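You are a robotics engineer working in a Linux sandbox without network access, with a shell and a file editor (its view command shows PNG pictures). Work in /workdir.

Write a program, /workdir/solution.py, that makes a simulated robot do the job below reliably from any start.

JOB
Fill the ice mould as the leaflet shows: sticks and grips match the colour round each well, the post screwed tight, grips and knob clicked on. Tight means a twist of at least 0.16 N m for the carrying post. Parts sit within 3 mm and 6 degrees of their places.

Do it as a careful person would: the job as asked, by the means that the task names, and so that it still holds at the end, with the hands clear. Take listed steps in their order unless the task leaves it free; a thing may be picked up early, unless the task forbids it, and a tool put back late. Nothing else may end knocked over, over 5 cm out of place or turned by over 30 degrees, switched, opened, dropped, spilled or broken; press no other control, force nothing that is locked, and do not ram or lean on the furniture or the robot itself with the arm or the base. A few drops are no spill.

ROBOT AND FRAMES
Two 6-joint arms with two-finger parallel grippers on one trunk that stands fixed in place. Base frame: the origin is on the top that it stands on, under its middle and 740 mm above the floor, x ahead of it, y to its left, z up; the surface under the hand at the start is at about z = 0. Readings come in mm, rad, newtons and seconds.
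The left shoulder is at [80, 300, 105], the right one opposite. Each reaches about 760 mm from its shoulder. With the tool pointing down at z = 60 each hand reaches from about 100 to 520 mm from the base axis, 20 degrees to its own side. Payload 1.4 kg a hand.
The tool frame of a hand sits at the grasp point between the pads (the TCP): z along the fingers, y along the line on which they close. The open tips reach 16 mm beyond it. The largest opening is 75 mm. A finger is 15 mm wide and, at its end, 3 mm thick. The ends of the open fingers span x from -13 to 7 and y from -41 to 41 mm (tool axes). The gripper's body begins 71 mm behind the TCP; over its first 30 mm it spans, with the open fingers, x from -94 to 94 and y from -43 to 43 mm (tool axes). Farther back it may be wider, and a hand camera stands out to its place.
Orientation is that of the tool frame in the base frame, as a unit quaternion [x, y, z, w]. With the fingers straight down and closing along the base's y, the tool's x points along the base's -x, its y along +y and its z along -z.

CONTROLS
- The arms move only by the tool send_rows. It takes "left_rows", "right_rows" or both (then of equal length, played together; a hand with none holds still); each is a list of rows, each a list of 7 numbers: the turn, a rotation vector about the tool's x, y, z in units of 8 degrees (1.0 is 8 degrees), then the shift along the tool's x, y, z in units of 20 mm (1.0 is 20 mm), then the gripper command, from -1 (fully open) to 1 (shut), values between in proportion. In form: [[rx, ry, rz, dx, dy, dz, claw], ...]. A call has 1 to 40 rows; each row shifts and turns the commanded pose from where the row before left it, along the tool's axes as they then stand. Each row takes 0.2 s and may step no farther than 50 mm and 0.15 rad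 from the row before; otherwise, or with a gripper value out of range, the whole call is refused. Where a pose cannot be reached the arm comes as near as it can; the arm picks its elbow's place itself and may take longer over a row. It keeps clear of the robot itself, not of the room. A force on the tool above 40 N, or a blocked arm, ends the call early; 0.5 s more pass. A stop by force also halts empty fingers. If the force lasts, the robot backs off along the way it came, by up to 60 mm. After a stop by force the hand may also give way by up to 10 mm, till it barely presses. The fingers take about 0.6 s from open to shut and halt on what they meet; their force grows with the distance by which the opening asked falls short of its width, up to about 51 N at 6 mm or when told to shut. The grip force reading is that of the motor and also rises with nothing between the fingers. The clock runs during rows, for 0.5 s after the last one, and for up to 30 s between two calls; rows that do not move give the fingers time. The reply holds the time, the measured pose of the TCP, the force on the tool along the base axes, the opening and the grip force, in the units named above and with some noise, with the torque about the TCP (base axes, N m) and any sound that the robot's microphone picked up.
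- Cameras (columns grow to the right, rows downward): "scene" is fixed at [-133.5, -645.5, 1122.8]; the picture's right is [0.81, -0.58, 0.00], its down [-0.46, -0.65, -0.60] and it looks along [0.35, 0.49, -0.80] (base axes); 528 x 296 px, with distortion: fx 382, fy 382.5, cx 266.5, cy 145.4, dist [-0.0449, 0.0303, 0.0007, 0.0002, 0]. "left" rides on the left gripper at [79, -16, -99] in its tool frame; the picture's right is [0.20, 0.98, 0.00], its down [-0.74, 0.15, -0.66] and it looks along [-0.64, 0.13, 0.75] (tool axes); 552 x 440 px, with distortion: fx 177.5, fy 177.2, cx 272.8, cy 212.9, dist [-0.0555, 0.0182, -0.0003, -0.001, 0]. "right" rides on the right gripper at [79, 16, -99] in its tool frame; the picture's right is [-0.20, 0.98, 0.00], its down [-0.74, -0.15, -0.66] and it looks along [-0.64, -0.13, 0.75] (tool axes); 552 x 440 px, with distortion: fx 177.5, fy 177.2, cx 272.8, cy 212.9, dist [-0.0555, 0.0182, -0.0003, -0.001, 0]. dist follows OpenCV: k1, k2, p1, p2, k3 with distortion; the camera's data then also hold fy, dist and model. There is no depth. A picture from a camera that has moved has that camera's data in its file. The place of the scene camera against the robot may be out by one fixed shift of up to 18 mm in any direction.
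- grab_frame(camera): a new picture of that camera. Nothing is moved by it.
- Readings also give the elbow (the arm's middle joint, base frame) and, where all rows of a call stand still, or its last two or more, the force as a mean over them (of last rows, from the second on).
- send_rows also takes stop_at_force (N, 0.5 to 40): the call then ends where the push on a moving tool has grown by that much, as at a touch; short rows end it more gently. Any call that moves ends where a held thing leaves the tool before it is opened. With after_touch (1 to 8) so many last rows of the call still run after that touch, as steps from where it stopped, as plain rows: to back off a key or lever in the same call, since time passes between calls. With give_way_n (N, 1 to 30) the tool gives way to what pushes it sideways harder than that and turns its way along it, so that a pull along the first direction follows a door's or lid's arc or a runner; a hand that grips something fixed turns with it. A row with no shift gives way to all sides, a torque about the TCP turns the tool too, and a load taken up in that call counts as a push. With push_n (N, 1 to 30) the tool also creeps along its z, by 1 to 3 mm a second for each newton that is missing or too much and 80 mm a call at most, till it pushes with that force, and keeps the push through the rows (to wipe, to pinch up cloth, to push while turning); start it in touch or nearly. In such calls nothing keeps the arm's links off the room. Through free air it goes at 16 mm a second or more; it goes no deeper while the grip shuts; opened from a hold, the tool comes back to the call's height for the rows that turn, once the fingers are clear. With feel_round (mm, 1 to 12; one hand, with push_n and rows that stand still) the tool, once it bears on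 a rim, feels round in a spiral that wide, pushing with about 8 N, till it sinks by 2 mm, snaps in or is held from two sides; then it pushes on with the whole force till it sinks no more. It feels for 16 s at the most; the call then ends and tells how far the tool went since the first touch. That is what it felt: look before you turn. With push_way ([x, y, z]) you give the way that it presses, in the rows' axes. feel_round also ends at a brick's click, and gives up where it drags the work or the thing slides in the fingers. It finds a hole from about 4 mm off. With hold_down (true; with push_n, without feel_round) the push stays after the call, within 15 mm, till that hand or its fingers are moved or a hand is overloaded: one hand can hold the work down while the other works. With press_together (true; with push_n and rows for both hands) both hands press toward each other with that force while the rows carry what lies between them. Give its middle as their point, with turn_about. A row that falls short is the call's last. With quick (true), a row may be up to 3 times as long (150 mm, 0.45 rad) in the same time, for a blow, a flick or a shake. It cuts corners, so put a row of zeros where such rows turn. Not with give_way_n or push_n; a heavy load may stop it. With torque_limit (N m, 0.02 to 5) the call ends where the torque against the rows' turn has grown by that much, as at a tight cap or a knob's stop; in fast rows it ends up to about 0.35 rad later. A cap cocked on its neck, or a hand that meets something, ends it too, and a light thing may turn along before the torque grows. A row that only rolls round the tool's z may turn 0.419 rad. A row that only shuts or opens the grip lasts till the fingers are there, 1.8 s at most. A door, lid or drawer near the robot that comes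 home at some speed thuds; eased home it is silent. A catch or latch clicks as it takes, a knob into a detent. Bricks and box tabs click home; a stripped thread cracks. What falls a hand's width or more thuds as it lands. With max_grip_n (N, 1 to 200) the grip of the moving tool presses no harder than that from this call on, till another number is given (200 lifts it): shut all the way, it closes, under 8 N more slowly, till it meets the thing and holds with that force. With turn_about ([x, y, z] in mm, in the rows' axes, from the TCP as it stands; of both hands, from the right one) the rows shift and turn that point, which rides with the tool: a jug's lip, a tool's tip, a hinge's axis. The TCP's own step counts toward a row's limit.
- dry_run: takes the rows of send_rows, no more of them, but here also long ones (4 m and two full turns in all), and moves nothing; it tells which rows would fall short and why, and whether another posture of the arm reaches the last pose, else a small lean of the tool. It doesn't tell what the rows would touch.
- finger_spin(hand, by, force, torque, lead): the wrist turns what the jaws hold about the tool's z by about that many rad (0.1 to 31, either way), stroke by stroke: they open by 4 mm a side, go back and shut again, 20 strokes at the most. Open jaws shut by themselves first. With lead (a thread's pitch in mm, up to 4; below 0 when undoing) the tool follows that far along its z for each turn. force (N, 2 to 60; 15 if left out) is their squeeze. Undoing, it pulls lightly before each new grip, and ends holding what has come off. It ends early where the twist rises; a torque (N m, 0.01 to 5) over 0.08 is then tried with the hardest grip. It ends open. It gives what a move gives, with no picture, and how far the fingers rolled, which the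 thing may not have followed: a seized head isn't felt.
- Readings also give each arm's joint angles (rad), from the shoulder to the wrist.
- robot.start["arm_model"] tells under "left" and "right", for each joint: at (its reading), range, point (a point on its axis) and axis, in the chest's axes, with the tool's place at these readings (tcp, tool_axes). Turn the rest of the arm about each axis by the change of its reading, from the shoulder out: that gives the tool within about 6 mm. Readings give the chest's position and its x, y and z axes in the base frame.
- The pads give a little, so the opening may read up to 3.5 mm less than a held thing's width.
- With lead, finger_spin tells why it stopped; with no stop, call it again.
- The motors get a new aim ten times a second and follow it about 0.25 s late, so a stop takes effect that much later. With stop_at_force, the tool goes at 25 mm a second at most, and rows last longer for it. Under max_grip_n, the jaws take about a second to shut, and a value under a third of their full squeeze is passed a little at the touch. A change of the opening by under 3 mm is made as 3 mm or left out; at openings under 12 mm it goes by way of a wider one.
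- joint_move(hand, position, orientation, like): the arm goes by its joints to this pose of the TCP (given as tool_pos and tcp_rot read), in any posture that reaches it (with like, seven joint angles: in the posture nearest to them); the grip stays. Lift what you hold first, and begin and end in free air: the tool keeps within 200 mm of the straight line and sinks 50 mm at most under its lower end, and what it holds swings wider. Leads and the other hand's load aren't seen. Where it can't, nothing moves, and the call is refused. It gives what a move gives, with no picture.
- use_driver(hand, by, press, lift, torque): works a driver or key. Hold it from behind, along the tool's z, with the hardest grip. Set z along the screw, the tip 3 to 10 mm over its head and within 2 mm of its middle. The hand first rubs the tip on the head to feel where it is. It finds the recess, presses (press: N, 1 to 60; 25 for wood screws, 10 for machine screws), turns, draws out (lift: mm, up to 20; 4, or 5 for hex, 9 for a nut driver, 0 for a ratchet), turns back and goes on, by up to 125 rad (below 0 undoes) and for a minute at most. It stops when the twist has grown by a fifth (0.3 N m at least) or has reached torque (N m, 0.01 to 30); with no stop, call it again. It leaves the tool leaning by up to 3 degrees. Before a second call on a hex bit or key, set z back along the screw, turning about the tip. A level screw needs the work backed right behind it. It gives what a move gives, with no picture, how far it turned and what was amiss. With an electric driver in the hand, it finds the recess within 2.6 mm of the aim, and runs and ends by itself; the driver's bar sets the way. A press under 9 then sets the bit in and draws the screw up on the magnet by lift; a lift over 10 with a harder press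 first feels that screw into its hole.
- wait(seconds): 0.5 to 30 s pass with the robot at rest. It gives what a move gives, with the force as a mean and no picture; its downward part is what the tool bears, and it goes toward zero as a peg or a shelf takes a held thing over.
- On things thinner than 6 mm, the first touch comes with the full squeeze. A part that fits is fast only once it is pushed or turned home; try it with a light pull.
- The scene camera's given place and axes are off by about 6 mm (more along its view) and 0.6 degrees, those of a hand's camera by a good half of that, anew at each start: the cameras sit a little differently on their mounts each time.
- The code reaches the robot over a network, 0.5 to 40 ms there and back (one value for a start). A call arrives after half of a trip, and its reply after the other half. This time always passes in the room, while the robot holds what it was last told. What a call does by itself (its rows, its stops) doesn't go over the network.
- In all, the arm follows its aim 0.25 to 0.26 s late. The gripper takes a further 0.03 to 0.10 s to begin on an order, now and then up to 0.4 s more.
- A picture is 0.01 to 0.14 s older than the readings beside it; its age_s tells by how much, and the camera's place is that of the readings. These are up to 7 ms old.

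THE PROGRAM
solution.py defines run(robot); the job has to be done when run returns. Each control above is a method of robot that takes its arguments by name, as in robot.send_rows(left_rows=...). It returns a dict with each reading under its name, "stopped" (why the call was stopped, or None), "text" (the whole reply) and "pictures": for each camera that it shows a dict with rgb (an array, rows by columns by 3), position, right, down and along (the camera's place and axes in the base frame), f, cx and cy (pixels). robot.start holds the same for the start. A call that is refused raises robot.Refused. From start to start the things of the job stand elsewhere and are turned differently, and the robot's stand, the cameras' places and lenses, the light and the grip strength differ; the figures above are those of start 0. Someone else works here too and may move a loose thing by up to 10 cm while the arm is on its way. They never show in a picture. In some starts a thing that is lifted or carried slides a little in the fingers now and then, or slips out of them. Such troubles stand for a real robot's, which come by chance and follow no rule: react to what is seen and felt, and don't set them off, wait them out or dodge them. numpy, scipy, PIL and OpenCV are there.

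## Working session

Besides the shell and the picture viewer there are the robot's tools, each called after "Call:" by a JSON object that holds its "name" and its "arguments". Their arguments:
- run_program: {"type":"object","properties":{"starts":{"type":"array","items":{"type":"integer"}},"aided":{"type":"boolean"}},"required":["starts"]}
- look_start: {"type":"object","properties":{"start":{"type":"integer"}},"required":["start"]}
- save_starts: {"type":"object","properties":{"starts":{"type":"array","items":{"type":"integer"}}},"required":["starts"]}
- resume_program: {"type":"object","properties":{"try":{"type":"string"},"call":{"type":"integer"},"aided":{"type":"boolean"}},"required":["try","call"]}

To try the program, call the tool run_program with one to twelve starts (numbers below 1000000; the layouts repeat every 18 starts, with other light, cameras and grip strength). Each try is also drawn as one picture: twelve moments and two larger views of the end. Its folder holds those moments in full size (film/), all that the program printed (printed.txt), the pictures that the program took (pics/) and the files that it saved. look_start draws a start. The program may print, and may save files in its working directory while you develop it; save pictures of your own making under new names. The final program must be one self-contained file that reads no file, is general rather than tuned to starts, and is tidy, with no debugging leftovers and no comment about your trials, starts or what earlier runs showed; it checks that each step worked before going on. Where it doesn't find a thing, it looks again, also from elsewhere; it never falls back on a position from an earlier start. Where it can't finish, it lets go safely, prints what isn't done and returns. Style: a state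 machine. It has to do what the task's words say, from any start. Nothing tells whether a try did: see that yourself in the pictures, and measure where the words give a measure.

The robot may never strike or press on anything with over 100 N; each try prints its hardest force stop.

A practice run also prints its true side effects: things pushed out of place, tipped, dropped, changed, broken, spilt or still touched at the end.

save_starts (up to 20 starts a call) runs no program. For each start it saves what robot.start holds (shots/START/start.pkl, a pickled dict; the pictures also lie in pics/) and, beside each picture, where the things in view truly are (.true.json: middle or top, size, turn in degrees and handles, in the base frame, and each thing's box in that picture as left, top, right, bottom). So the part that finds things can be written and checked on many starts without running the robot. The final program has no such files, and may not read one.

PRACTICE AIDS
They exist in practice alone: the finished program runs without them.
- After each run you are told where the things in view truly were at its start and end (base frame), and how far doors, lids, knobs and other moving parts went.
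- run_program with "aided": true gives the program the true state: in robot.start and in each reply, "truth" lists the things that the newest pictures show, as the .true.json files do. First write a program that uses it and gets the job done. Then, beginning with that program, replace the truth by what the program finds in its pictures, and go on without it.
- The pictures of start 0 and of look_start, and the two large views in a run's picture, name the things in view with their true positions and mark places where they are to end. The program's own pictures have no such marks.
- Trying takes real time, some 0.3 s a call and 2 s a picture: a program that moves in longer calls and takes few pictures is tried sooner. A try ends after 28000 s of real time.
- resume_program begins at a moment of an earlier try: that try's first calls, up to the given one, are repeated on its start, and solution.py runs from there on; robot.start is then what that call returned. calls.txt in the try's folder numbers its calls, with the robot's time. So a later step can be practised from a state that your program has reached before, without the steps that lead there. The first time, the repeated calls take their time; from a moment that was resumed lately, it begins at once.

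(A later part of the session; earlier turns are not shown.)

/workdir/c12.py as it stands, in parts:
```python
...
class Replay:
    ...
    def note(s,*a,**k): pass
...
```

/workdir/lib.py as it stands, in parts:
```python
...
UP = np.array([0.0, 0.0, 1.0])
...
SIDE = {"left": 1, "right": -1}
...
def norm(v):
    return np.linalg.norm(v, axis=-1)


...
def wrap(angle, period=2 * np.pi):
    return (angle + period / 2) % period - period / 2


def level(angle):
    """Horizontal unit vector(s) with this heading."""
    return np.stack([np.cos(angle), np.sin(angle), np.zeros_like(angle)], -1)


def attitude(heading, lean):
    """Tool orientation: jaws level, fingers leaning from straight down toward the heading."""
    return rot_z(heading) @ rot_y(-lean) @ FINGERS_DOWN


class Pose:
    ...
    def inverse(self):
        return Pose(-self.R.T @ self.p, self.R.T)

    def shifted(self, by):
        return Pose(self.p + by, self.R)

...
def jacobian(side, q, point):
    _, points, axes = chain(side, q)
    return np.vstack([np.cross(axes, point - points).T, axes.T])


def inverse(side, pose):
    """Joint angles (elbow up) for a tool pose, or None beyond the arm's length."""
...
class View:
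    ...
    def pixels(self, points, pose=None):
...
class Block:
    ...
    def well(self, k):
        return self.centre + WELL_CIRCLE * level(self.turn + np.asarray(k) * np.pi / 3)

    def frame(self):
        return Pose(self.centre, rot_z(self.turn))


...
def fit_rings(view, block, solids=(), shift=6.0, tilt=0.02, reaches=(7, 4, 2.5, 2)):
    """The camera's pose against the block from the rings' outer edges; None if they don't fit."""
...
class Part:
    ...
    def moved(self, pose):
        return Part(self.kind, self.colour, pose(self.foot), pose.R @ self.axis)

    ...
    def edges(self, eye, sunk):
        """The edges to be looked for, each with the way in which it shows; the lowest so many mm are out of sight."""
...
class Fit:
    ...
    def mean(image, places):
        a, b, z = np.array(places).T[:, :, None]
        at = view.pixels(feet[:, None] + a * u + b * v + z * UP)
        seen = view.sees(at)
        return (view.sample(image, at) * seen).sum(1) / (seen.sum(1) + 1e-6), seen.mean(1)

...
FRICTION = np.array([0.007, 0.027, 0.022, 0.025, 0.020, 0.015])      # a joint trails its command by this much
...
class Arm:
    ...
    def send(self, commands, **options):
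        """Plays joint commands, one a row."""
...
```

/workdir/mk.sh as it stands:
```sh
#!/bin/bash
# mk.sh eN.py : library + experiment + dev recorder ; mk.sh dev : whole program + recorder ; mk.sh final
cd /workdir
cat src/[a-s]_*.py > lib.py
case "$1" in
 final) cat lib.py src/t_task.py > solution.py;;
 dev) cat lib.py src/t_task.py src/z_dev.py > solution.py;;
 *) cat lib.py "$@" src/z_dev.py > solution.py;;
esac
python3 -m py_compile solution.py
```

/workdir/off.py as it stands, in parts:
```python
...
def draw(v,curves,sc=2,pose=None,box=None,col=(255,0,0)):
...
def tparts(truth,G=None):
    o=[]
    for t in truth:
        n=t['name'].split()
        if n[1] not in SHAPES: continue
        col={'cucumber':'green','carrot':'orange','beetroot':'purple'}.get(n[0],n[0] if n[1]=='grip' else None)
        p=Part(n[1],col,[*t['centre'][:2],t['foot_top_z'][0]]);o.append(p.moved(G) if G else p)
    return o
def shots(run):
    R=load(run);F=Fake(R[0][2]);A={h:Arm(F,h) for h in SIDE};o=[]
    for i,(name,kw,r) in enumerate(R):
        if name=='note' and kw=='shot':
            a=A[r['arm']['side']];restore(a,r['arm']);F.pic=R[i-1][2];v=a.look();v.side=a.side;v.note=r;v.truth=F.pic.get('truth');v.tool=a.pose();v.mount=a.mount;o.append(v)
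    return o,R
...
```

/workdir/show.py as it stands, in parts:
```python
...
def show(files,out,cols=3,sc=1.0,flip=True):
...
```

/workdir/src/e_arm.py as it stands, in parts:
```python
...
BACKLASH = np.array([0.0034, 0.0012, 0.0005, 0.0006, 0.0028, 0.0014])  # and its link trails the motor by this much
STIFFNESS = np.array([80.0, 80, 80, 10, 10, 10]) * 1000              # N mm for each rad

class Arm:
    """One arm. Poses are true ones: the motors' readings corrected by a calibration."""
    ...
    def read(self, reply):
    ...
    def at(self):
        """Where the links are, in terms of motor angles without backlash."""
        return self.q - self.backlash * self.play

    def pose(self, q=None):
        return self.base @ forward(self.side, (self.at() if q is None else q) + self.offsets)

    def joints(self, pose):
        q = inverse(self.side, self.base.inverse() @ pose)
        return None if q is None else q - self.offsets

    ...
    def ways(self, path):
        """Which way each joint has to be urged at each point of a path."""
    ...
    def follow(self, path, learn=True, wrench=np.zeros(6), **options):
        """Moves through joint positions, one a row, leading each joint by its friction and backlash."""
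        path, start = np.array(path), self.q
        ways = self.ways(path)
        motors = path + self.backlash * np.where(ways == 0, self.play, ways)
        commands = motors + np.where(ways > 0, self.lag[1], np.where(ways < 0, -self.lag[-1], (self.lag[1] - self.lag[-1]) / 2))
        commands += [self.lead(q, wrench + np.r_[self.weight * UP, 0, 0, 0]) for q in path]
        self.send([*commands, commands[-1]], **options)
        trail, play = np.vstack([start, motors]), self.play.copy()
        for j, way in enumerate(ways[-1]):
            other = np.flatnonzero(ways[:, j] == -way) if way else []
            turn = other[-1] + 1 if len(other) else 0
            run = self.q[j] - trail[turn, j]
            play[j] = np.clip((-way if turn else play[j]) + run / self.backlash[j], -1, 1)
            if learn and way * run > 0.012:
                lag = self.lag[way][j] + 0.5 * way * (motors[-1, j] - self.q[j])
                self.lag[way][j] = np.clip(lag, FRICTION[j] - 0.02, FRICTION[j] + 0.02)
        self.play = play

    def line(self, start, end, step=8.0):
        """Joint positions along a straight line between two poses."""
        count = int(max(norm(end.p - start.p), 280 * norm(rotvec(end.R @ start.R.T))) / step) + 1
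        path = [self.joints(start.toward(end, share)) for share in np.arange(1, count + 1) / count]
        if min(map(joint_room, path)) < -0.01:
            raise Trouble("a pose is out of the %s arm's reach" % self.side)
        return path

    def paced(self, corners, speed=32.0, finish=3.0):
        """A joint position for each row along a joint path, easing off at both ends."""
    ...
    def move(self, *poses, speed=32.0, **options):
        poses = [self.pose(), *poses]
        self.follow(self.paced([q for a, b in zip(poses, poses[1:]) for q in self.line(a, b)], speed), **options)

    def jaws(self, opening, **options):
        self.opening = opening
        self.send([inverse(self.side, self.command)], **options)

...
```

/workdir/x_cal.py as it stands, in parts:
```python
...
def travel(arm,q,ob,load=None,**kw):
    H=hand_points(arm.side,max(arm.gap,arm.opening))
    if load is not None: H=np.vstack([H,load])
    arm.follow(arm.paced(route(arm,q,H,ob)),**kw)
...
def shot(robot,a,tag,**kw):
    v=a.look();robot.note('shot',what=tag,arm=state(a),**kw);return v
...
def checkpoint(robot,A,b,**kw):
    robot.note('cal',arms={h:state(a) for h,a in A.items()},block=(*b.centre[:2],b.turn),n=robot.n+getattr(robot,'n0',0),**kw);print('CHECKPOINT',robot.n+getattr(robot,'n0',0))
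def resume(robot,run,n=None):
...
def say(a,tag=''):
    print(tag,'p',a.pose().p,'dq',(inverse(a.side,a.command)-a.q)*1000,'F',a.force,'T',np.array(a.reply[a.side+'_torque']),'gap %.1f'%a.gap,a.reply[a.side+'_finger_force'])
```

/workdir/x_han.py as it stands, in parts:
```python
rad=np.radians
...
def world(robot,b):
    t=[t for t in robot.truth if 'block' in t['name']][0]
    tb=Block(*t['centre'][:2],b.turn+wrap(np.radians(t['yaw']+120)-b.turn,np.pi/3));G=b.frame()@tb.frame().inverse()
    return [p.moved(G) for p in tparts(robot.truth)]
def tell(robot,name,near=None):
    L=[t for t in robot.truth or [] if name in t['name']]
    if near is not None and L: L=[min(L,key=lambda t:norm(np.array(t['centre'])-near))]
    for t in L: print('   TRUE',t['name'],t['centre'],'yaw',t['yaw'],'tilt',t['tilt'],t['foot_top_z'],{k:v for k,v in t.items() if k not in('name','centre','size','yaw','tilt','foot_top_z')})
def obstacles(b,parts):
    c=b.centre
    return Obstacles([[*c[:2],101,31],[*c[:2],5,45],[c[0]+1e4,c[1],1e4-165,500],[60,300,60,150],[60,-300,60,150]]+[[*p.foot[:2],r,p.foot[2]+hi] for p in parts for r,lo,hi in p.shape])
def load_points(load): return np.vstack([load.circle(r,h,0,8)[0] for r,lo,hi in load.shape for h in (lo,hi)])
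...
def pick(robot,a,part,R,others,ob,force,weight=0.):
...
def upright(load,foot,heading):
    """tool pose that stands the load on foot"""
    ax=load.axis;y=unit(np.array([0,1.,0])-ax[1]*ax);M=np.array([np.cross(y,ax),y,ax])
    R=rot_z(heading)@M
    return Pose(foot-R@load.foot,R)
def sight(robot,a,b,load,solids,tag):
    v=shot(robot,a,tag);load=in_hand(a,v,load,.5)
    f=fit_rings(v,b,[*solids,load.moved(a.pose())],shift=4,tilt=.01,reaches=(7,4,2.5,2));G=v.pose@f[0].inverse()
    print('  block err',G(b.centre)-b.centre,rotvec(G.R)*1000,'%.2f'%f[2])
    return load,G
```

```bash
cd /workdir && cat runs/010_start0/log.txt
```

```text
hover fit [-2.27 -1.8  -0.08] 1.00 0.73
err [-0.55  0.68 -1.47]
around fit [0.41 0.36 0.43] 0.99 0.61
closed p [ 435.13 -212.66   99.09] dq [ -5.56  20.4   13.21 -21.     4.11  -9.84] F [-0.2  0.2  7. ] T [ 0.    0.28 -0.02] gap 26.8 51.3
lift err [-0.47 -0.08 -2.16]
lifted p [ 434.66 -212.74  131.92] dq [  1.53 -28.95 -27.41  19.62   3.65   0.87] F [-1.1  0.1 -5.6] T [ 0.02 -0.12 -0.03] gap 26.8 50.9
  in hand: foot [ 2.72 -0.25 -0.53] axis [  1.05   5.59 999.98] shown 0.67 agreed 0.84 tool [35.57 -0.87 88.42]
   TRUE carrying post [443.0, -209.0, 93.0] yaw -90.0 tilt 1 [36.0, 150.0] {}
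over p [346.41 -17.2  155.96] dq [  5.3   25.27 -31.29  20.71 -18.5  -15.83] F [-6.3 -6.1 -5.7] T [ 0.05 -0.11 -0.11] gap 26.8 51.0
  in hand: foot [ 0.01  0.59 -0.46] axis [  4.95   1.75 999.99] shown 0.69 agreed 0.78 tool [35.22 -0.83 89.07]
  block err [ 0.45 -0.23  1.07] [ 4.03 -0.96 -0.32] 1.00
   TRUE carrying post [351.0, -14.0, 118.0] yaw -19.0 tilt 1 [61.0, 175.0] {}
  in hand: foot [ 0.03  0.13 -0.12] axis [ 11.1   17.87 999.78] shown 0.68 agreed 0.79 tool [35.14 -0.85 89.23]
  block err [ 0.64 -0.49  1.24] [ 2.32 -0.98 -0.8 ] 1.00
   TRUE carrying post [350.0, -15.0, 104.0] yaw -18.0 tilt 1 [47.0, 161.0] {}
foot vs stud [-2.72 -2.   14.83]
CHECKPOINT 47
16 foot [-1.55 -1.04 12.14] F [7.2 7.5 2.5]
13 foot [-1.51 -1.03 11.81] F [6.7 6.8 4.3]
10 foot [-1.36 -0.9  11.47] F [6.4 6.2 4.6]
7 foot [-1.67 -0.93 10.71] F [3.7 3.7 6.4]
4 foot [-1.58 -1.11 10.66] F [ 3.6  1.  12.2]
1 foot [-1.67 -1.08  9.93] F [ 3.5  0.6 13.4]
-2 foot [-1.46 -0.88  9.93] F [ 3.7  0.7 15. ]
-5 foot [-1.64 -0.94  9.5 ] F [ 4.   0.8 14.6]
  in hand: foot [-0.06 -0.25 -0.29] axis [  -1.31   -0.23 1000.  ] shown 0.68 agreed 0.86 tool [35.49 -0.81 89.4 ]
  block err [-0.04 -0.58 -1.08] [-1.78  1.61  1.95] 1.00
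   TRUE carrying post [351.0, -16.0, 101.0] yaw -19.0 tilt 1 [44.0, 158.0] {}
foot vs stud [-1.06 -1.13 11.53]
1 foot [-0.62 -0.48 13.19]
 p [345.07 -19.44 138.16] dq [  7.94  -9.18  20.89 -40.67  24.71  20.4 ] F [6.7 3.7 7. ] T [-0.09  0.23  0.14] gap 26.7 51.2
2 foot [1.83 1.85 9.1 ]
 p [346.27 -17.23 134.02] dq [  7.64 -10.69   4.63 -14.04  23.53  16.19] F [5.4 4.4 1.9] T [-0.03  0.11  0.09] gap 26.7 51.4
3 foot [1.55 1.46 7.63]
 p [345.7  -16.13 132.6 ] dq [  4.51 -21.03  14.72 -22.8   17.67  14.65] F [5.4 4.2 3.1] T [-0.02  0.13  0.13] gap 26.7 50.7
4 foot [1.3  1.24 5.69]
 p [345.35 -15.39 130.68] dq [  4.92  22.52 -25.83  25.15  18.69  15.78] F [-4.5 -6.1 -4.2] T [ 0.15 -0.05  0.11] gap 26.7 51.1
5 foot [1.89 1.5  4.63]
 p [345.64 -14.62 129.62] dq [  7.    22.11 -29.78  30.    21.2   16.74] F [-5.4 -7.4 -5.4] T [ 0.14 -0.05  0.1 ] gap 26.7 50.3
6 foot [2.57 1.12 3.08]
 p [346.48 -13.87 128.1 ] dq [  9.33  14.93 -25.1   28.09  22.3   18.66] F [-5.4 -8.4 -5.9] T [ 0.26 -0.11  0.13] gap 26.7 50.7
7 foot [2.87 0.4  2.92]
 p [346.41 -13.63 127.92] dq [  8.52  17.69 -29.69  30.52  16.88  14.35] F [-5.1 -8.4 -6.7] T [0.25 0.01 0.12] gap 26.7 51.2
  in hand: foot [ 0.11 -0.   -0.  ] axis [   0.2    0.9 1000. ] shown 0.68 agreed 0.77 tool [35.39 -0.82 89.44]
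  block err [-0.53  0.19  1.14] [1.05 2.4  0.35] 0.99
   TRUE carrying post [353.0, -12.0, 90.0] yaw -99.0 tilt 0 [33.0, 147.0] {}
   TRUE freezer block [353.0, -12.0, 22.0] yaw -84.0 tilt 0 [0.0, 44.0] {}
0 foot [ 3.3  -0.28  1.51] F [ -1.9  -5.8 -16.1]
4 foot [ 2.01 -1.68  2.35] F [ -4.6  -9.4 -19.3]
8 foot [-2.2  -4.29  2.55] F [ -5.1 -10.4 -20.1]
12 foot [-5.56 -7.11  3.68] F [ -7.1  -9.6 -22. ]
   TRUE carrying post [346.0, -16.0, 91.0] yaw -98.0 tilt 1 [34.0, 148.0] {}
```

```bash
cd /workdir && python3 - <<'E'
s=open('src/e_arm.py').read()
s=s.replace('''    def jaws(self, opening, **options):''','''    def run_up(self, pose, point):
        """Joint positions a little above a pose, from which every joint has a fair step to make."""
        goal = self.joints(pose)
        steps = np.maximum(abs(self.joints(pose.shifted(8 * UP)) - goal), RUN_UP) * (2 * np.array(list(np.ndindex(*[2] * 6))) - 1)
        astray = sum(norm(steps @ jacobian(self.side, goal, p)[:3].T - 8 * UP) for p in (pose.p, pose(point)))
        return goal + steps[astray.argmin()]

    def arrive(self, pose, point=np.zeros(3), tolerance=0.7):
        """Comes down to a pose so that a point of the tool is right over its place."""
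        goal, above = self.joints(pose), self.run_up(pose, point)
        for _ in range(3):
            self.follow([*self.paced([*self.line(self.pose(), self.pose(above))[:-1], above], finish=12.0), above, (above + goal) / 2, goal])
            miss = self.pose()(point) - pose(point)
            if norm(miss * [1, 1, 0.5]) < tolerance:
                break

    def jaws(self, opening, **options):''')
s=s.replace('''STIFFNESS =''','''RUN_UP = 0.016                                                       # shorter steps stick and slip
STIFFNESS =''')
s=s.replace("lag = self.lag[way][j] + 0.5 * way","lag = self.lag[way][j] + 0.7 * way")
open('src/e_arm.py','w').write(s)
E
cat >> x_han.py <<'E'
_follow=Arm.follow
def _f(self,path,learn=True,**kw):
    w=self.ways(np.array(path));lag={k:v.copy() for k,v in self.lag.items()};q0=self.q
    _follow(self,path,learn,**kw)
    self.robot.note('follow',side=self.side,path=np.array(path),ways=w,lag=lag,q0=q0,q=self.q,at=self.at(),qc=inverse(self.side,self.command),weight=self.weight,learn=learn,kw=kw)
    if learn and VERB: print('     err',np.round((self.at()-path[-1])*1000,1),w[-1])
Arm.follow=_f;VERB=True
E
cat > e8.py <<'E'
def run(robot):
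    A,b=resume(robot,'008_start0');P=world(robot,b);a=A['left']
    tube=min([p for p in P if p.kind=='tube'],key=lambda p:norm(p.foot-[322,185,0]));others=[p for p in P if p is not tube]
    ob=obstacles(b,P)
    az=lambda p:np.arctan2(p[1]-300,p[0]-60)
    load=pick(robot,a,tube,attitude(0,rad(22)),others,ob,12)
    ob=obstacles(b,others)
    k=int(np.argmax([b.well(k)[1] for k in range(6)]));W=b.well(k);hd=az(W)
    travel(a,a.joints(upright(load,W+UP*25,hd)),ob,load_points(load));say(a,'over')
    load,G=sight(robot,a,b,load,[],'over');tell(robot,'tube',W)
    a.arrive(upright(load,G(W+UP*6),hd),load.foot)
    load,G=sight(robot,a,b,load,[],'near');tell(robot,'tube',W);print('well',W)
    checkpoint(robot,A,b,load=(load.foot,load.axis),G=(G.p,G.R),hd=hd,k=k)
    rel=lambda:G.inverse()(a.pose()(load.foot))-W
    for r,an in ((0,0),(1,0),(1,3.14),(1,1.57),(1,-1.57),(2,0),(2,3.14),(2,1.57),(2,-1.57),(3,.8),(3,3.9)):
        off=r*level(float(an));a.arrive(upright(load,G(W+off+UP*6),hd),load.foot);print('OFFSET',off,'at',rel())
        for z in (-4,-10,-16):
            a.follow([a.joints(upright(load,G(W+off+UP*z),hd))]*2,learn=False);print('  ',z,rel(),'F',a.force)
            if rel()[2]>z+5: break
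        a.move(upright(load,G(W+off+UP*14),hd),learn=False)
    load,G=sight(robot,a,b,load,[],'end');tell(robot,'tube',W);tell(robot,'block')
E
./mk.sh x_cal.py x_han.py e8.py
```

```text
(no output)
```

Call:
{"name": "resume_program", "arguments": {"try": "008_start0", "call": 36, "aided": true}}

```text
start 0: the program ran to its end; ended at 181 s after 79 calls; force stops 0; side effects: im tube5 is still touched; picture: runs/011_start0/film.png
truly, at the start (base frame, mm): freezer block middle [353.0, -12.0, 22.0], turned -84.0 degrees; mould tube middle [262.0, 335.0, 29.0], turned -90.0 degrees; cucumber stick middle [397.0, 185.0, 34.0], turned -90.0 degrees; mould tube middle [262.0, 260.0, 29.0], turned -90.0 degrees; carrot stick middle [397.0, 335.0, 34.0], turned -90.0 degrees; mould tube middle [262.0, 185.0, 29.0], turned -90.0 degrees; beetroot stick middle [457.0, 260.0, 34.0], turned -90.0 degrees; mould tube middle [322.0, 335.0, 29.0], turned -90.0 degrees; cucumber stick middle [457.0, 335.0, 34.0], turned -90.0 degrees; mould tube middle [322.0, 260.0, 29.0], turned -90.0 degrees; carrot stick middle [457.0, 185.0, 34.0], turned -90.0 degrees; mould tube middle [322.0, 185.0, 29.0], turned -90.0 degrees; beetroot stick middle [397.0, 260.0, 34.0], turned -90.0 degrees; carrying post middle [444.0, -209.0, 61.0], turned -90.0 degrees; carrying knob middle [443.0, -304.0, 20.0], turned -90.0 degrees; green grip middle [323.0, -258.0, 29.0], turned -90.0 degrees
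truly, at the end (base frame, mm): freezer block middle [353.0, -12.0, 22.0], turned -84.0 degrees; mould tube middle [262.0, 335.0, 29.0], turned -90.0 degrees; cucumber stick middle [397.0, 185.0, 34.0], turned -90.0 degrees; mould tube middle [262.0, 260.0, 29.0], turned -90.0 degrees; carrot stick middle [397.0, 335.0, 34.0], turned -90.0 degrees; mould tube middle [262.0, 185.0, 29.0], turned -90.0 degrees; beetroot stick middle [457.0, 260.0, 34.0], turned -90.0 degrees; mould tube middle [322.0, 335.0, 29.0], turned -90.0 degrees; mould tube middle [322.0, 260.0, 29.0], turned -90.0 degrees; carrot stick middle [457.0, 185.0, 34.0], turned -90.0 degrees; mould tube middle [336.0, 58.0, 74.0], turned -131.0 degrees; beetroot stick middle [397.0, 260.0, 34.0], turned -90.0 degrees; carrying post middle [444.0, -209.0, 61.0], turned -90.0 degrees; carrying knob middle [443.0, -304.0, 20.0], turned -90.0 degrees; green grip middle [323.0, -258.0, 29.0], turned -90.0 degrees; orange grip middle [263.0, -333.0, 29.0], turned -90.0 degrees
.23  0.95 -1.47] axis [ 12.03  -9.62 999.88] shown 0.62 agreed 0.23 tool [17.7   0.64 38.98]
  block err [-0.85  0.19  0.62] [-1.91  0.51 -3.57] 0.94
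   TRUE mould tube [336.0, 58.0, 74.0] yaw -131.0 tilt 63 [48.0, 101.0] {}
   TRUE freezer block [353.0, -12.0, 22.0] yaw -84.0 tilt 0 [0.0, 44.0] {}

real 377 s, cpu 1 s, 79 calls
```

```bash
cd /workdir && cat runs/011_start0/log.txt
```

```text
     err [ 3.   8.   1.1 -0.1 -0.4  0.4] [ 1  1  1 -1  1  1]
hover fit [ 2.52  1.51 -1.24] 0.88 0.91
     err [-4.4  2.6 -1.8  1.  -3.1 -4.2] [-1  1  1 -1 -1 -1]
err [ 0.47  0.79 -0.24]
around fit [-0.06 -0.66  0.94] 0.75 0.90
closed p [320.74 185.82  45.48] dq [ -8.3   14.56   7.89 -12.6  -15.66 -10.73] F [ 0.  -2.9  3.5] T [0.1  0.13 0.12] gap 33.4 13.7
lift err [ 0.48  0.53 -0.23]
lifted p [321.22 186.35  80.25] dq [ -7.5  -28.05 -20.53  17.97  -1.5  -12.92] F [ 0.  -1.6 -4.3] T [-0.07 -0.12  0.06] gap 33.4 13.4
  in hand: foot [-0.98  1.14  1.03] axis [ -8.5  -10.49 999.91] shown 0.62 agreed 0.86 tool [15.93  1.11 37.53]
   TRUE mould tube [322.0, 187.0, 64.0] yaw -90.0 tilt 0 [38.0, 89.0] {}
     err [-1.3 -6.2  5.   1.6  1.5  2.1] [ 1  1 -1  1 -1 -1]
over p [341.38  49.66  96.41] dq [  8.    23.92 -29.24  19.14 -21.65 -18.03] F [-6.1  6.4 -2.7] T [-0.05 -0.15  0.11] gap 33.4 13.3
  in hand: foot [-0.22  0.12 -0.04] axis [  6.75  -4.83 999.97] shown 0.63 agreed 0.64 tool [16.16  1.05 37.48]
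  block err [-0.37  0.43  0.43] [-2.9   2.44  0.23] 0.98
   TRUE mould tube [344.0, 54.0, 80.0] yaw -131.0 tilt 1 [55.0, 106.0] {}
     err [ 4.4  7.2 -6.8  3.9  1.1 -0.6] [-1  1  1 -1 -1  1]
     err [ 4.2  6.3  1.4  1.8  1.2 -0.6] [-1  1  1 -1 -1  1]
     err [-4.6  7.3  2.  -3.3  1.1 -0.6] [-1  1  1 -1 -1  1]
  in hand: foot [ 0.29 -0.68 -0.49] axis [  4.84  -5.57 999.97] shown 0.61 agreed 0.58 tool [15.73  0.73 38.18]
  block err [-1.07  0.86  0.28] [ 0.05  0.5  -2.2 ] 0.95
   TRUE mould tube [346.0, 54.0, 58.0] yaw -131.0 tilt 0 [33.0, 83.0] {}
well [341.73  49.63  30.  ]
CHECKPOINT 49
     err [ 0.1  2.4  1.5  1.1 -2.9  2.1] [-1  1  1 -1 -1  1]
     err [-0.7  2.7 -5.2  1.1 -0.6  0. ] [-1  1  1 -1 -1  1]
     err [-4.4  2.3  5.2 -1.8 -2.7 -4. ] [-1  1  1 -1 -1  1]
OFFSET [0. 0. 0.] at [-0.11  1.92  3.77]
   -4 [ 0.47  2.48 -2.23] F [ 2.3 -0.1  4.6]
   -10 [ 2.57 -1.05 -3.45] F [1.7 1.7 5.2]
     err [ 3.4 -3.3  3.8 -1.1  1.6 -2.1] [-1  1  1 -1 -1  1]
     err [ 4.3 -2.9  1.4 -4.6  2.   1.7] [-1  1  1 -1 -1  1]
     err [-0.8 -2.9 -5.6  5.3  2.1  1.7] [-1  1  1 -1 -1  1]
OFFSET [1. 0. 0.] at [1.78 0.07 8.47]
   -4 [-0.08  0.37 -3.14] F [-0.3 -0.2  4.5]
   -10 [ 2.2  -0.7  -3.91] F [ 1.1 -0.6  6.1]
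     err [-5.4 -2.8  2.5 -1.7 -6.8 -1.6] [-1  1  1 -1 -1  1]
     err [ 3.2 -2.1 -7.4  5.9 -1.6 -1.6] [-1  1  1 -1 -1  1]
     err [-4.4 -1.6 -0.3 -1.4 -1.3 -3.7] [-1  1  1 -1 -1  1]
OFFSET [-1.  0.  0.] at [0.53 0.79 6.76]
   -4 [-1.86  1.5  -3.12] F [1.4 0.7 5.6]
   -10 [ 2.52 -1.44 -4.39] F [1.8 0.5 6.8]
     err [ 1.5 -0.8  7.3 -7.4  2.1  4. ] [-1  1  1 -1 -1  1]
     err [ 1.1  0.1  5.9 -7.   2.3 -0.1] [-1  1  1 -1 -1  1]
     err [-0.1  0.4 -5.4  5.6 -0.   0. ] [-1  1  1 -1 -1  1]
OFFSET [0. 1. 0.] at [0.14 0.9  7.19]
   -4 [-0.1   1.33 -2.84] F [0.1 0.4 3.5]
   -10 [ 2.48 -0.9  -4.6 ] F [ 1.6 -1.6  6.9]
     err [ 0.4  2.7 -5.7  4.5  0.6 -1.9] [-1  1  1 -1 -1  1]
OFFSET [ 0. -1.  0.] at [ 0.35 -1.24  6.49]
   -4 [ 0.09 -0.8  -3.62] F [-0.4 -0.2  3.1]
   -10 [ 2.61 -3.16 -4.98] F [ 0.5 -1.5  7. ]
     err [-0.5  0.5 -0.7  6.5  0.6 -1.5] [-1  1  1 -1 -1  1]
     err [-1.3 -0.5  3.1 -3.4 -1.1 -1.6] [-1  1  1 -1 -1  1]
OFFSET [2. 0. 0.] at [2.25 0.29 5.43]
   -4 [ 2.76 -0.39 -2.51] F [0.8 0.5 4.1]
   -10 [ 4.23 -2.32 -5.13] F [ 0.3 -0.3  4.9]
   -16 [ 7.05 -5.12 -6.84] F [1.2 1.2 7. ]
     err [ 0.5 -2.  -2.4  0.5  0.1  3.6] [-1  1  1 -1 -1  1]
     err [-3.8 -1.7 -0.3 -2.6 -2.2 -0.4] [-1  1  1 -1 -1  1]
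     err [ 0.3 -1.9  1.2  2.2 -1.8  1.5] [-1  1  1 -1 -1  1]
OFFSET [-2.  0.  0.] at [-3.03  0.17  6.22]
   -4 [-0.88 -0.34 -3.05] F [ 0.  -0.2  2.4]
   -10 [ 0.32 -1.93 -3.92] F [0.8 0.3 6.2]
     err [ 2.5  0.8  2.7 -7.7  3.5 -3. ] [-1  1  1 -1 -1  1]
     err [ 1.   0.3  3.6 -3.1  2.3  0.1] [-1  1  1 -1 -1  1]
OFFSET [0. 2. 0.] at [-0.17  2.32  4.97]
   -4 [-0.35  1.21 -3.6 ] F [-0.3 -0.7  3.6]
   -10 [ 2.62 -0.43 -4.62] F [ 1.6 -1.3  5.8]
     err [ 3.1 -1.9  0.6  1.2 -2.1  5.1] [-1  1  1 -1 -1  1]
     err [-4.3 -2.2  2.7  1.7 -2.3 -1.8] [-1  1  1 -1 -1  1]
     err [-2.   0.3 -0.4  5.  -2.1 -3.9] [-1  1  1 -1 -1  1]
OFFSET [ 0. -2.  0.] at [-0.6  -0.73  5.8 ]
   -4 [ 0.76 -1.41 -3.18] F [1.4 1.1 3.5]
   -10 [ 4.38 -4.65 -5.68] F [0.6 2.4 5.2]
   -16 [ 7.58 -7.59 -7.79] F [1.3 1.1 6. ]
     err [ 2.4 -0.7 -2.4 -0.2  4.2  2.8] [-1  1  1 -1 -1  1]
     err [ 1.1  4.7 -6.   1.   0.3 -1.2] [-1  1  1 -1 -1  1]
     err [ 1.   3.8  9.  -6.3  0.3  0.8] [-1  1  1 -1 -1  1]
OFFSET [2.09 2.15 0.  ] at [0.78 2.9  2.3 ]
   -4 [ 1.81  2.11 -2.36] F [-0.2 -0.6  2.9]
   -10 [ 2.84  1.26 -4.72] F [-0.2 -1.3  5.1]
     err [ 0.2 -1.7 -4.5  5.1 -1.2 -2.6] [-1  1  1 -1 -1  1]
     err [-0.9 -1.7 -0.   2.9 -0.7 -0.7] [-1  1  1 -1 -1  1]
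     err [-3.9 -1.  -3.2 -1.7 -0.7 -4.7] [-1  1  1 -1 -1  1]
OFFSET [-2.18 -2.06  0.  ] at [ 0.07 -1.95  7.42]
   -4 [-3.33  0.58 -3.76] F [1.  0.5 4.7]
   -10 [ 0.79 -3.09 -6.1 ] F [-0.4  1.8  4.6]
   -16 [ 3.17 -5.66 -8.55] F [1.8 0.8 6.9]
  in hand: foot [-1.23  0.95 -1.47] axis [ 12.03  -9.62 999.88] shown 0.62 agreed 0.23 tool [17.7   0.64 38.98]
  block err [-0.85  0.19  0.62] [-1.91  0.51 -3.57] 0.94
   TRUE mould tube [336.0, 58.0, 74.0] yaw -131.0 tilt 63 [48.0, 101.0] {}
   TRUE freezer block [353.0, -12.0, 22.0] yaw -84.0 tilt 0 [0.0, 44.0] {}
```

```bash
cd /workdir && cat show.py; cat > g3.py <<'E'
from off import *
V,R=shots(sys.argv[1])
ims=[]
for v in V:
    print(v.note['what'],v.tool.p)
    c=v.pixels(v.tool([10,0,25]))
    ims.append(draw(v,[],3,box=(c[0],c[1],170,170)))
show(ims,3)
E
python3 g3.py 011
```

```text
import sys,numpy as np,cv2
from PIL import Image
def show(files,out,cols=3,sc=1.0,flip=True):
    ims=[]
    for f in files:
        im=np.array(Image.open(f).convert('RGB')) if isinstance(f,str) else f
        if flip and im.shape[0]>300: im=im[::-1,::-1]
        im=cv2.resize(np.ascontiguousarray(im),None,fx=sc,fy=sc,interpolation=cv2.INTER_CUBIC)
        if isinstance(f,str): cv2.putText(im,f.split('/')[-1][:-4],(5,20),0,0.6,(255,0,0),2)
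        ims.append(im)
    H=max(i.shape[0] for i in ims);W=max(i.shape[1] for i in ims)
    M=np.zeros((H*((len(ims)+cols-1)//cols),W*cols,3),np.uint8)
    for k,im in enumerate(ims): M[k//cols*H:k//cols*H+im.shape[0],k%cols*W:k%cols*W+im.shape[1]]=im
    Image.fromarray(M).save(out)
if __name__=='__main__': show(sys.argv[3:],'view/a.png',int(sys.argv[1]),float(sys.argv[2]))
def crop(f,x0,y0,w,h,sc):
    im=(np.array(Image.open(f).convert('RGB')) if isinstance(f,str) else f)[::-1,::-1][y0:y0+h,x0:x0+w]
    return cv2.resize(np.ascontiguousarray(im),None,fx=sc,fy=sc,interpolation=cv2.INTER_CUBIC)Traceback (most recent call last):
  File "/workdir/g3.py", line 2, in <module>
    V,R=shots(sys.argv[1])
        ~~~~~^^^^^^^^^^^^^
  File "/workdir/off.py", line 35, in shots
    R=load(run);F=Fake(R[0][2]);A={h:Arm(F,h) for h in SIDE};o=[]
                                     ~~~^^^^^
  File "/workdir/lib.py", line 600, in __init__
    self.mount = self.given_mount = self.command.inverse() @ View(robot.start["pictures"][side]).pose
                                                                  ~~~~~~~~~~~~~~~~~~~~~~~^^^^^^
KeyError: 'left'
```

View /workdir/view/a.png

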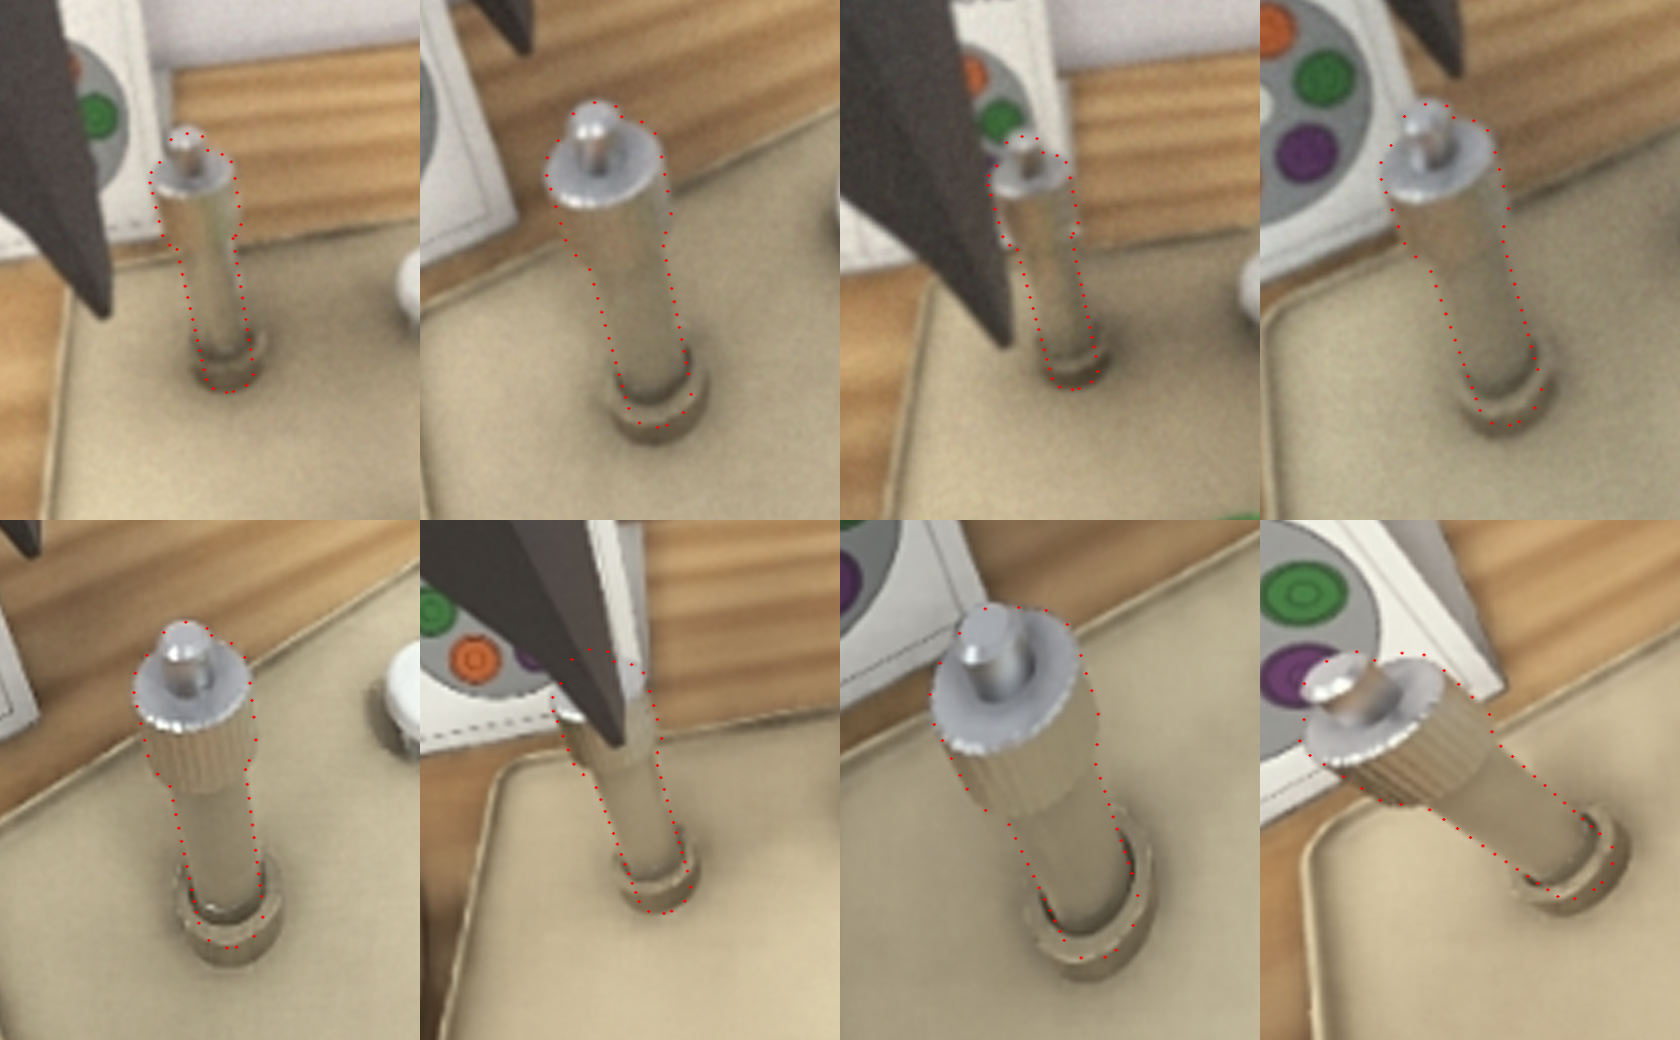

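```bash
cd /workdir && python3 - <<'E'
s=open('off.py').read()
s=s.replace("A={h:Arm(F,h) for h in SIDE};o=[]","A={h:Arm.__new__(Arm) for h in SIDE};o=[]\n    for h in A: A[h].robot,A[h].side=F,h")
s+='''
def out(ims,cols=3): show(ims,'/workdir/view/a.png',cols,flip=False)
'''
open('off.py','w').write(s)
E
sed -i 's/^show(ims,3)/out(ims,3)/' g3.py; python3 g3.py 011
```

```text
hover [317.58 182.81  86.54]
around [321.34 185.74  47.52]
held [321.22 186.35  80.25]
over [341.38  49.66  96.41]
near [343.1   50.08  74.02]
end [339.64  47.56  83.22]
```

View /workdir/view/a.png

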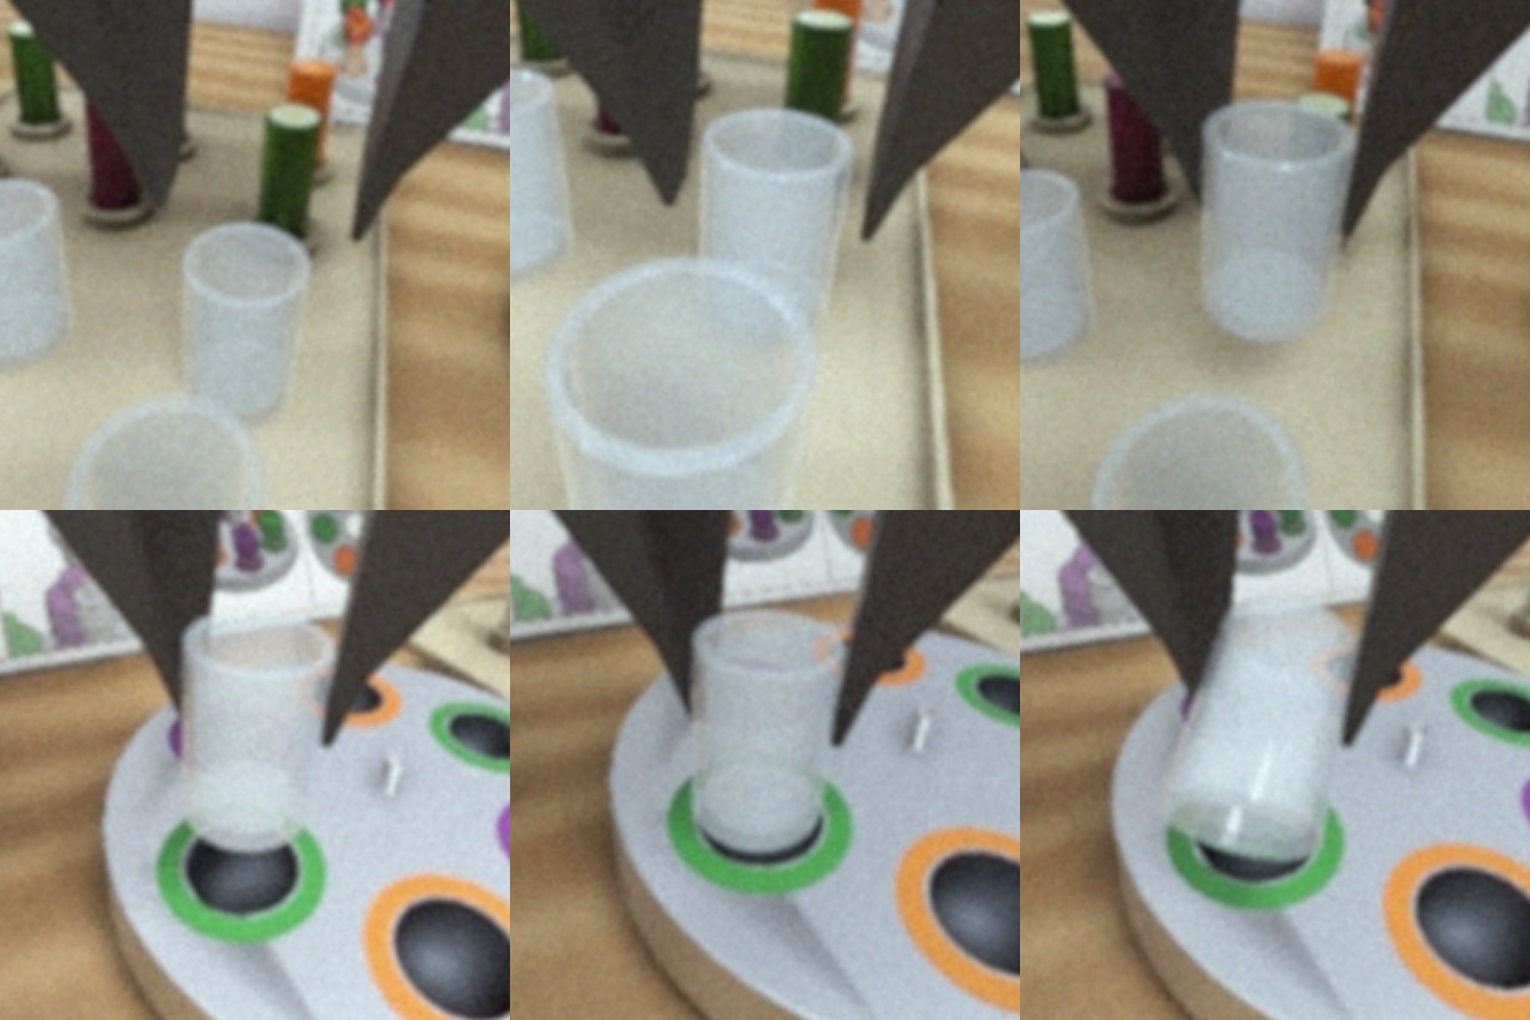

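```bash
cd /workdir && cat > g4.py <<'E'
from off import *
V,R=shots('011')
d=[r for n,k,r in R if n=='note' and k=='cal'][0]
b=Block(*d['block']);load=Part('tube',None,*d['load'])
ims=[]
for v in V[3:5]:
    f=fit_rings(v,b,[load.moved(v.tool)],shift=4,tilt=.01,reaches=(7,4,2.5,2));G=v.pose@f[0].inverse()
    tb=Block(353,-12,b.turn+wrap(np.radians(-84+120)-b.turn,np.pi/3));H=G@b.frame()@tb.frame().inverse()
    t=min([p for p in tparts(v.truth) if p.kind=='tube'],key=lambda p:norm(p.foot-[346,54,40])).moved(H)
    e=load.moved(v.tool);print('est',e.foot,'true',t.foot,'well',G(b.well(d['k'])),'turn',np.degrees(b.turn),np.degrees(tb.turn))
    c=v.pixels(v.tool([12,0,28]));W=G(b.well(d['k']))
    circ=lambda r,z=0:W+r*level(np.arange(40)*np.pi/20)+z*UP
    ims.append(draw(v,[],8,box=(c[0],c[1],100,110)))
    ims.append(draw(v,[np.vstack([x[1][0] for x in e.edges(v.pose.p,-1)]),np.vstack([x[1][0] for x in t.edges(v.pose.p,-1)]),circ(25.1),circ(17.2)],8,box=(c[0],c[1],100,110),col=None))
out(ims[2:],2)
E
python3 g4.py
```

```text
est [340.97  50.67  55.13] true [339.09  52.79  55.26] well [341.35  50.06  30.26] turn 35.58883195515556 36.0
est [342.82  51.09  32.74] true [340.49  53.15  33.29] well [340.8   50.5   30.29] turn 35.58883195515556 36.0
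```

View /workdir/view/a.png

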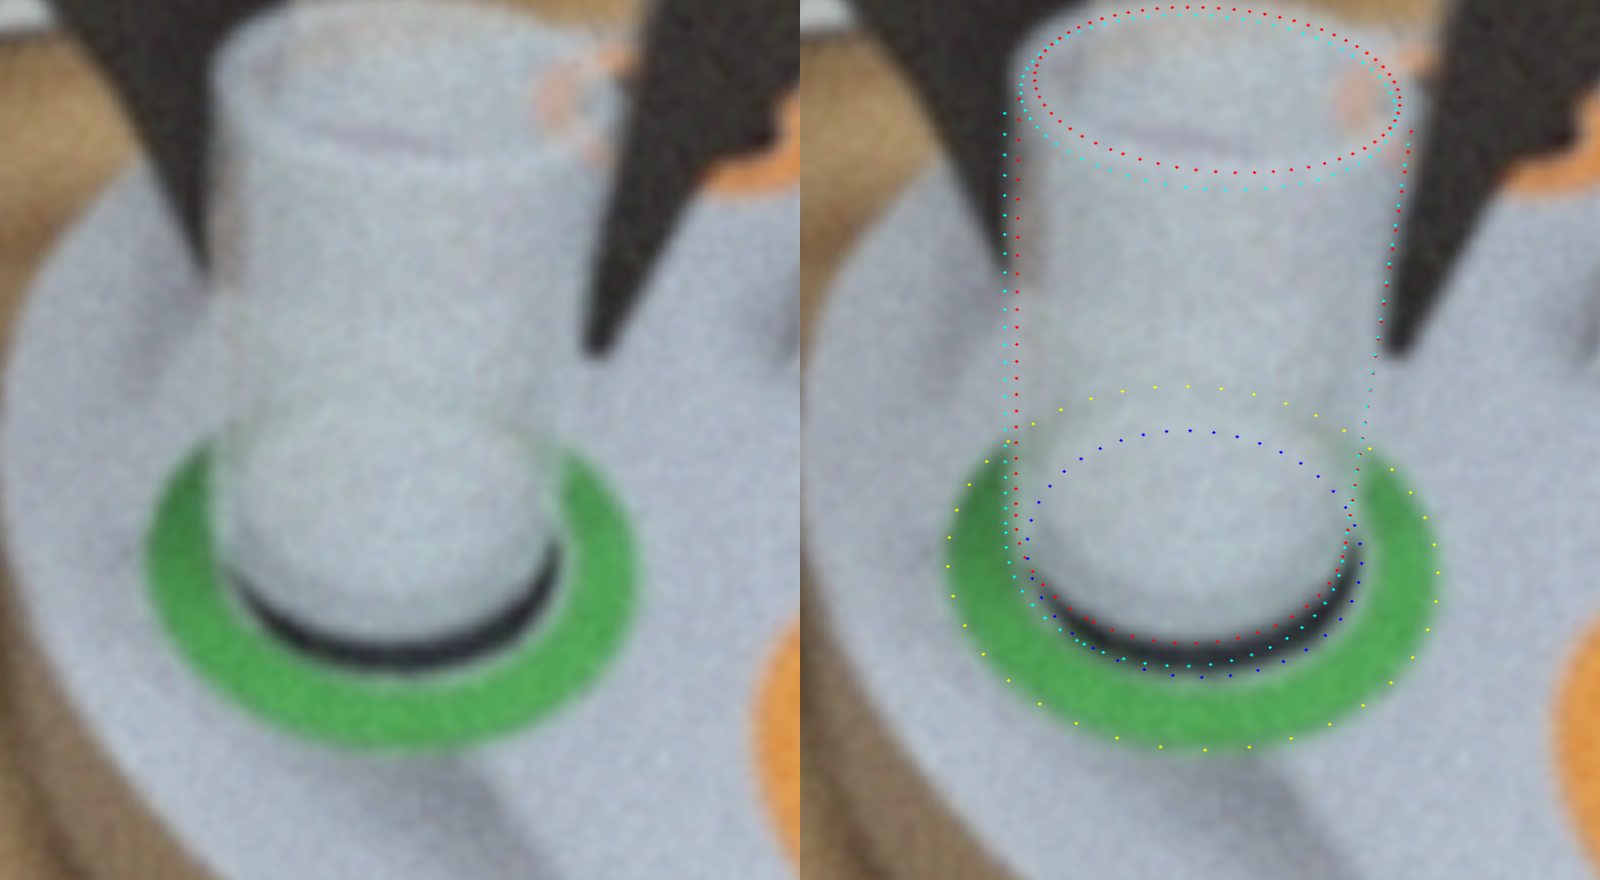

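```bash
cd /workdir && cat > e9.py <<'E'
def run(robot):
    global VERB
    VERB=False
    A,b=resume(robot,'011_start0');d=robot.saved;a=A['left'];load=Part('tube',None,*d['load']);hd=d['hd'];W=b.well(d['k'])
    a.lag={1:FRICTION.copy(),-1:FRICTION.copy()}
    a.jaws(0,max_grip_n=200);say(a,'hard')
    T=upright(load,W+UP*22,hd);a.move(T,learn=False);goal=a.joints(T);s=np.array([1,-1,-1,1,1,-1])
    for size,mode in ((.012,1),(.02,1),(.035,1),(.035,2),(.02,3)):
        E=[]
        for k in range(6):
            g=goal+np.random.default_rng(k).uniform(-.004,.004,6);ab=g+s*size*(1+.1*k)
            if mode==1: a.follow([ab,ab,g],learn=False)
            if mode==2: a.follow([ab,ab,(ab+g)/2,g],learn=False)
            if mode==3:
                a.send([g+s*(FRICTION+x)*(-1)**i for i,x in enumerate((.02,.015,.01,.007,.004,.002,0,-.003))]+[g,g])
            E.append((a.q-g)*1000)
            if k%3==0: shot(robot,a,'cal',block=(*b.centre[:2],b.turn))
        print(size,mode,'mean',np.mean(E,0),'std',np.std(E,0))
    for k,dz,dh in ((0,12,0),(1,10,.5),(2,8,-.4),(3,14,0),(5,10,.3)):
        Wk=b.well(k);a.move(upright(load,Wk+UP*40,hd+dh),upright(load,Wk+UP*dz,hd+dh),learn=False);shot(robot,a,'cal',block=(*b.centre[:2],b.turn));a.move(upright(load,Wk+UP*40,hd+dh),learn=False)
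    tell(robot,'tube',W)
E
./mk.sh x_cal.py x_han.py e9.py
```

```text
(no output)
```

Call:
{"name": "resume_program", "arguments": {"try": "011_start0", "call": 49, "aided": true}}

```text
start 0: the program ran to its end; ended at 171 s after 57 calls; force stops 0; side effects: im tube5 is still touched; picture: runs/012_start0/film.png
truly, at the start (base frame, mm): freezer block middle [353.0, -12.0, 22.0], turned -84.0 degrees; mould tube middle [262.0, 335.0, 29.0], turned -90.0 degrees; cucumber stick middle [397.0, 185.0, 34.0], turned -90.0 degrees; mould tube middle [262.0, 260.0, 29.0], turned -90.0 degrees; carrot stick middle [397.0, 335.0, 34.0], turned -90.0 degrees; mould tube middle [262.0, 185.0, 29.0], turned -90.0 degrees; beetroot stick middle [457.0, 260.0, 34.0], turned -90.0 degrees; mould tube middle [322.0, 335.0, 29.0], turned -90.0 degrees; cucumber stick middle [457.0, 335.0, 34.0], turned -90.0 degrees; mould tube middle [322.0, 260.0, 29.0], turned -90.0 degrees; carrot stick middle [457.0, 185.0, 34.0], turned -90.0 degrees; mould tube middle [322.0, 185.0, 29.0], turned -90.0 degrees; beetroot stick middle [397.0, 260.0, 34.0], turned -90.0 degrees; carrying post middle [444.0, -209.0, 61.0], turned -90.0 degrees; carrying knob middle [443.0, -304.0, 20.0], turned -90.0 degrees; green grip middle [323.0, -258.0, 29.0], turned -90.0 degrees
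truly, at the end (base frame, mm): freezer block middle [353.0, -12.0, 22.0], turned -84.0 degrees; mould tube middle [262.0, 335.0, 29.0], turned -90.0 degrees; cucumber stick middle [397.0, 185.0, 34.0], turned -90.0 degrees; mould tube middle [262.0, 260.0, 29.0], turned -90.0 degrees; carrot stick middle [397.0, 335.0, 34.0], turned -90.0 degrees; mould tube middle [262.0, 185.0, 29.0], turned -90.0 degrees; beetroot stick middle [457.0, 260.0, 34.0], turned -90.0 degrees; mould tube middle [322.0, 335.0, 29.0], turned -90.0 degrees; mould tube middle [322.0, 260.0, 29.0], turned -90.0 degrees; carrot stick middle [457.0, 185.0, 34.0], turned -90.0 degrees; mould tube middle [408.0, -34.0, 93.0], turned -114.0 degrees; beetroot stick middle [397.0, 260.0, 34.0], turned -90.0 degrees; carrying post middle [444.0, -209.0, 61.0], turned -90.0 degrees; carrying knob middle [443.0, -304.0, 20.0], turned -90.0 degrees; green grip middle [323.0, -258.0, 29.0], turned -90.0 degrees; orange grip middle [263.0, -333.0, 29.0], turned -90.0 degrees
57 -2.14] std [1.47 2.88 5.32 3.45 1.31 1.12]
0.035 2 mean [ -2.13  12.44  11.4  -10.12  -0.5   -2.32] std [2.18 2.92 5.62 5.35 1.8  3.17]
0.02 3 mean [ 1.02  1.3   7.6  -1.81  1.3  -5.43] std [2.03 2.33 5.31 4.08 1.09 1.54]
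   TRUE mould tube [408.0, -34.0, 93.0] yaw -114.0 tilt 1 [68.0, 118.0] {}

real 356 s, cpu 1 s, 57 calls
```

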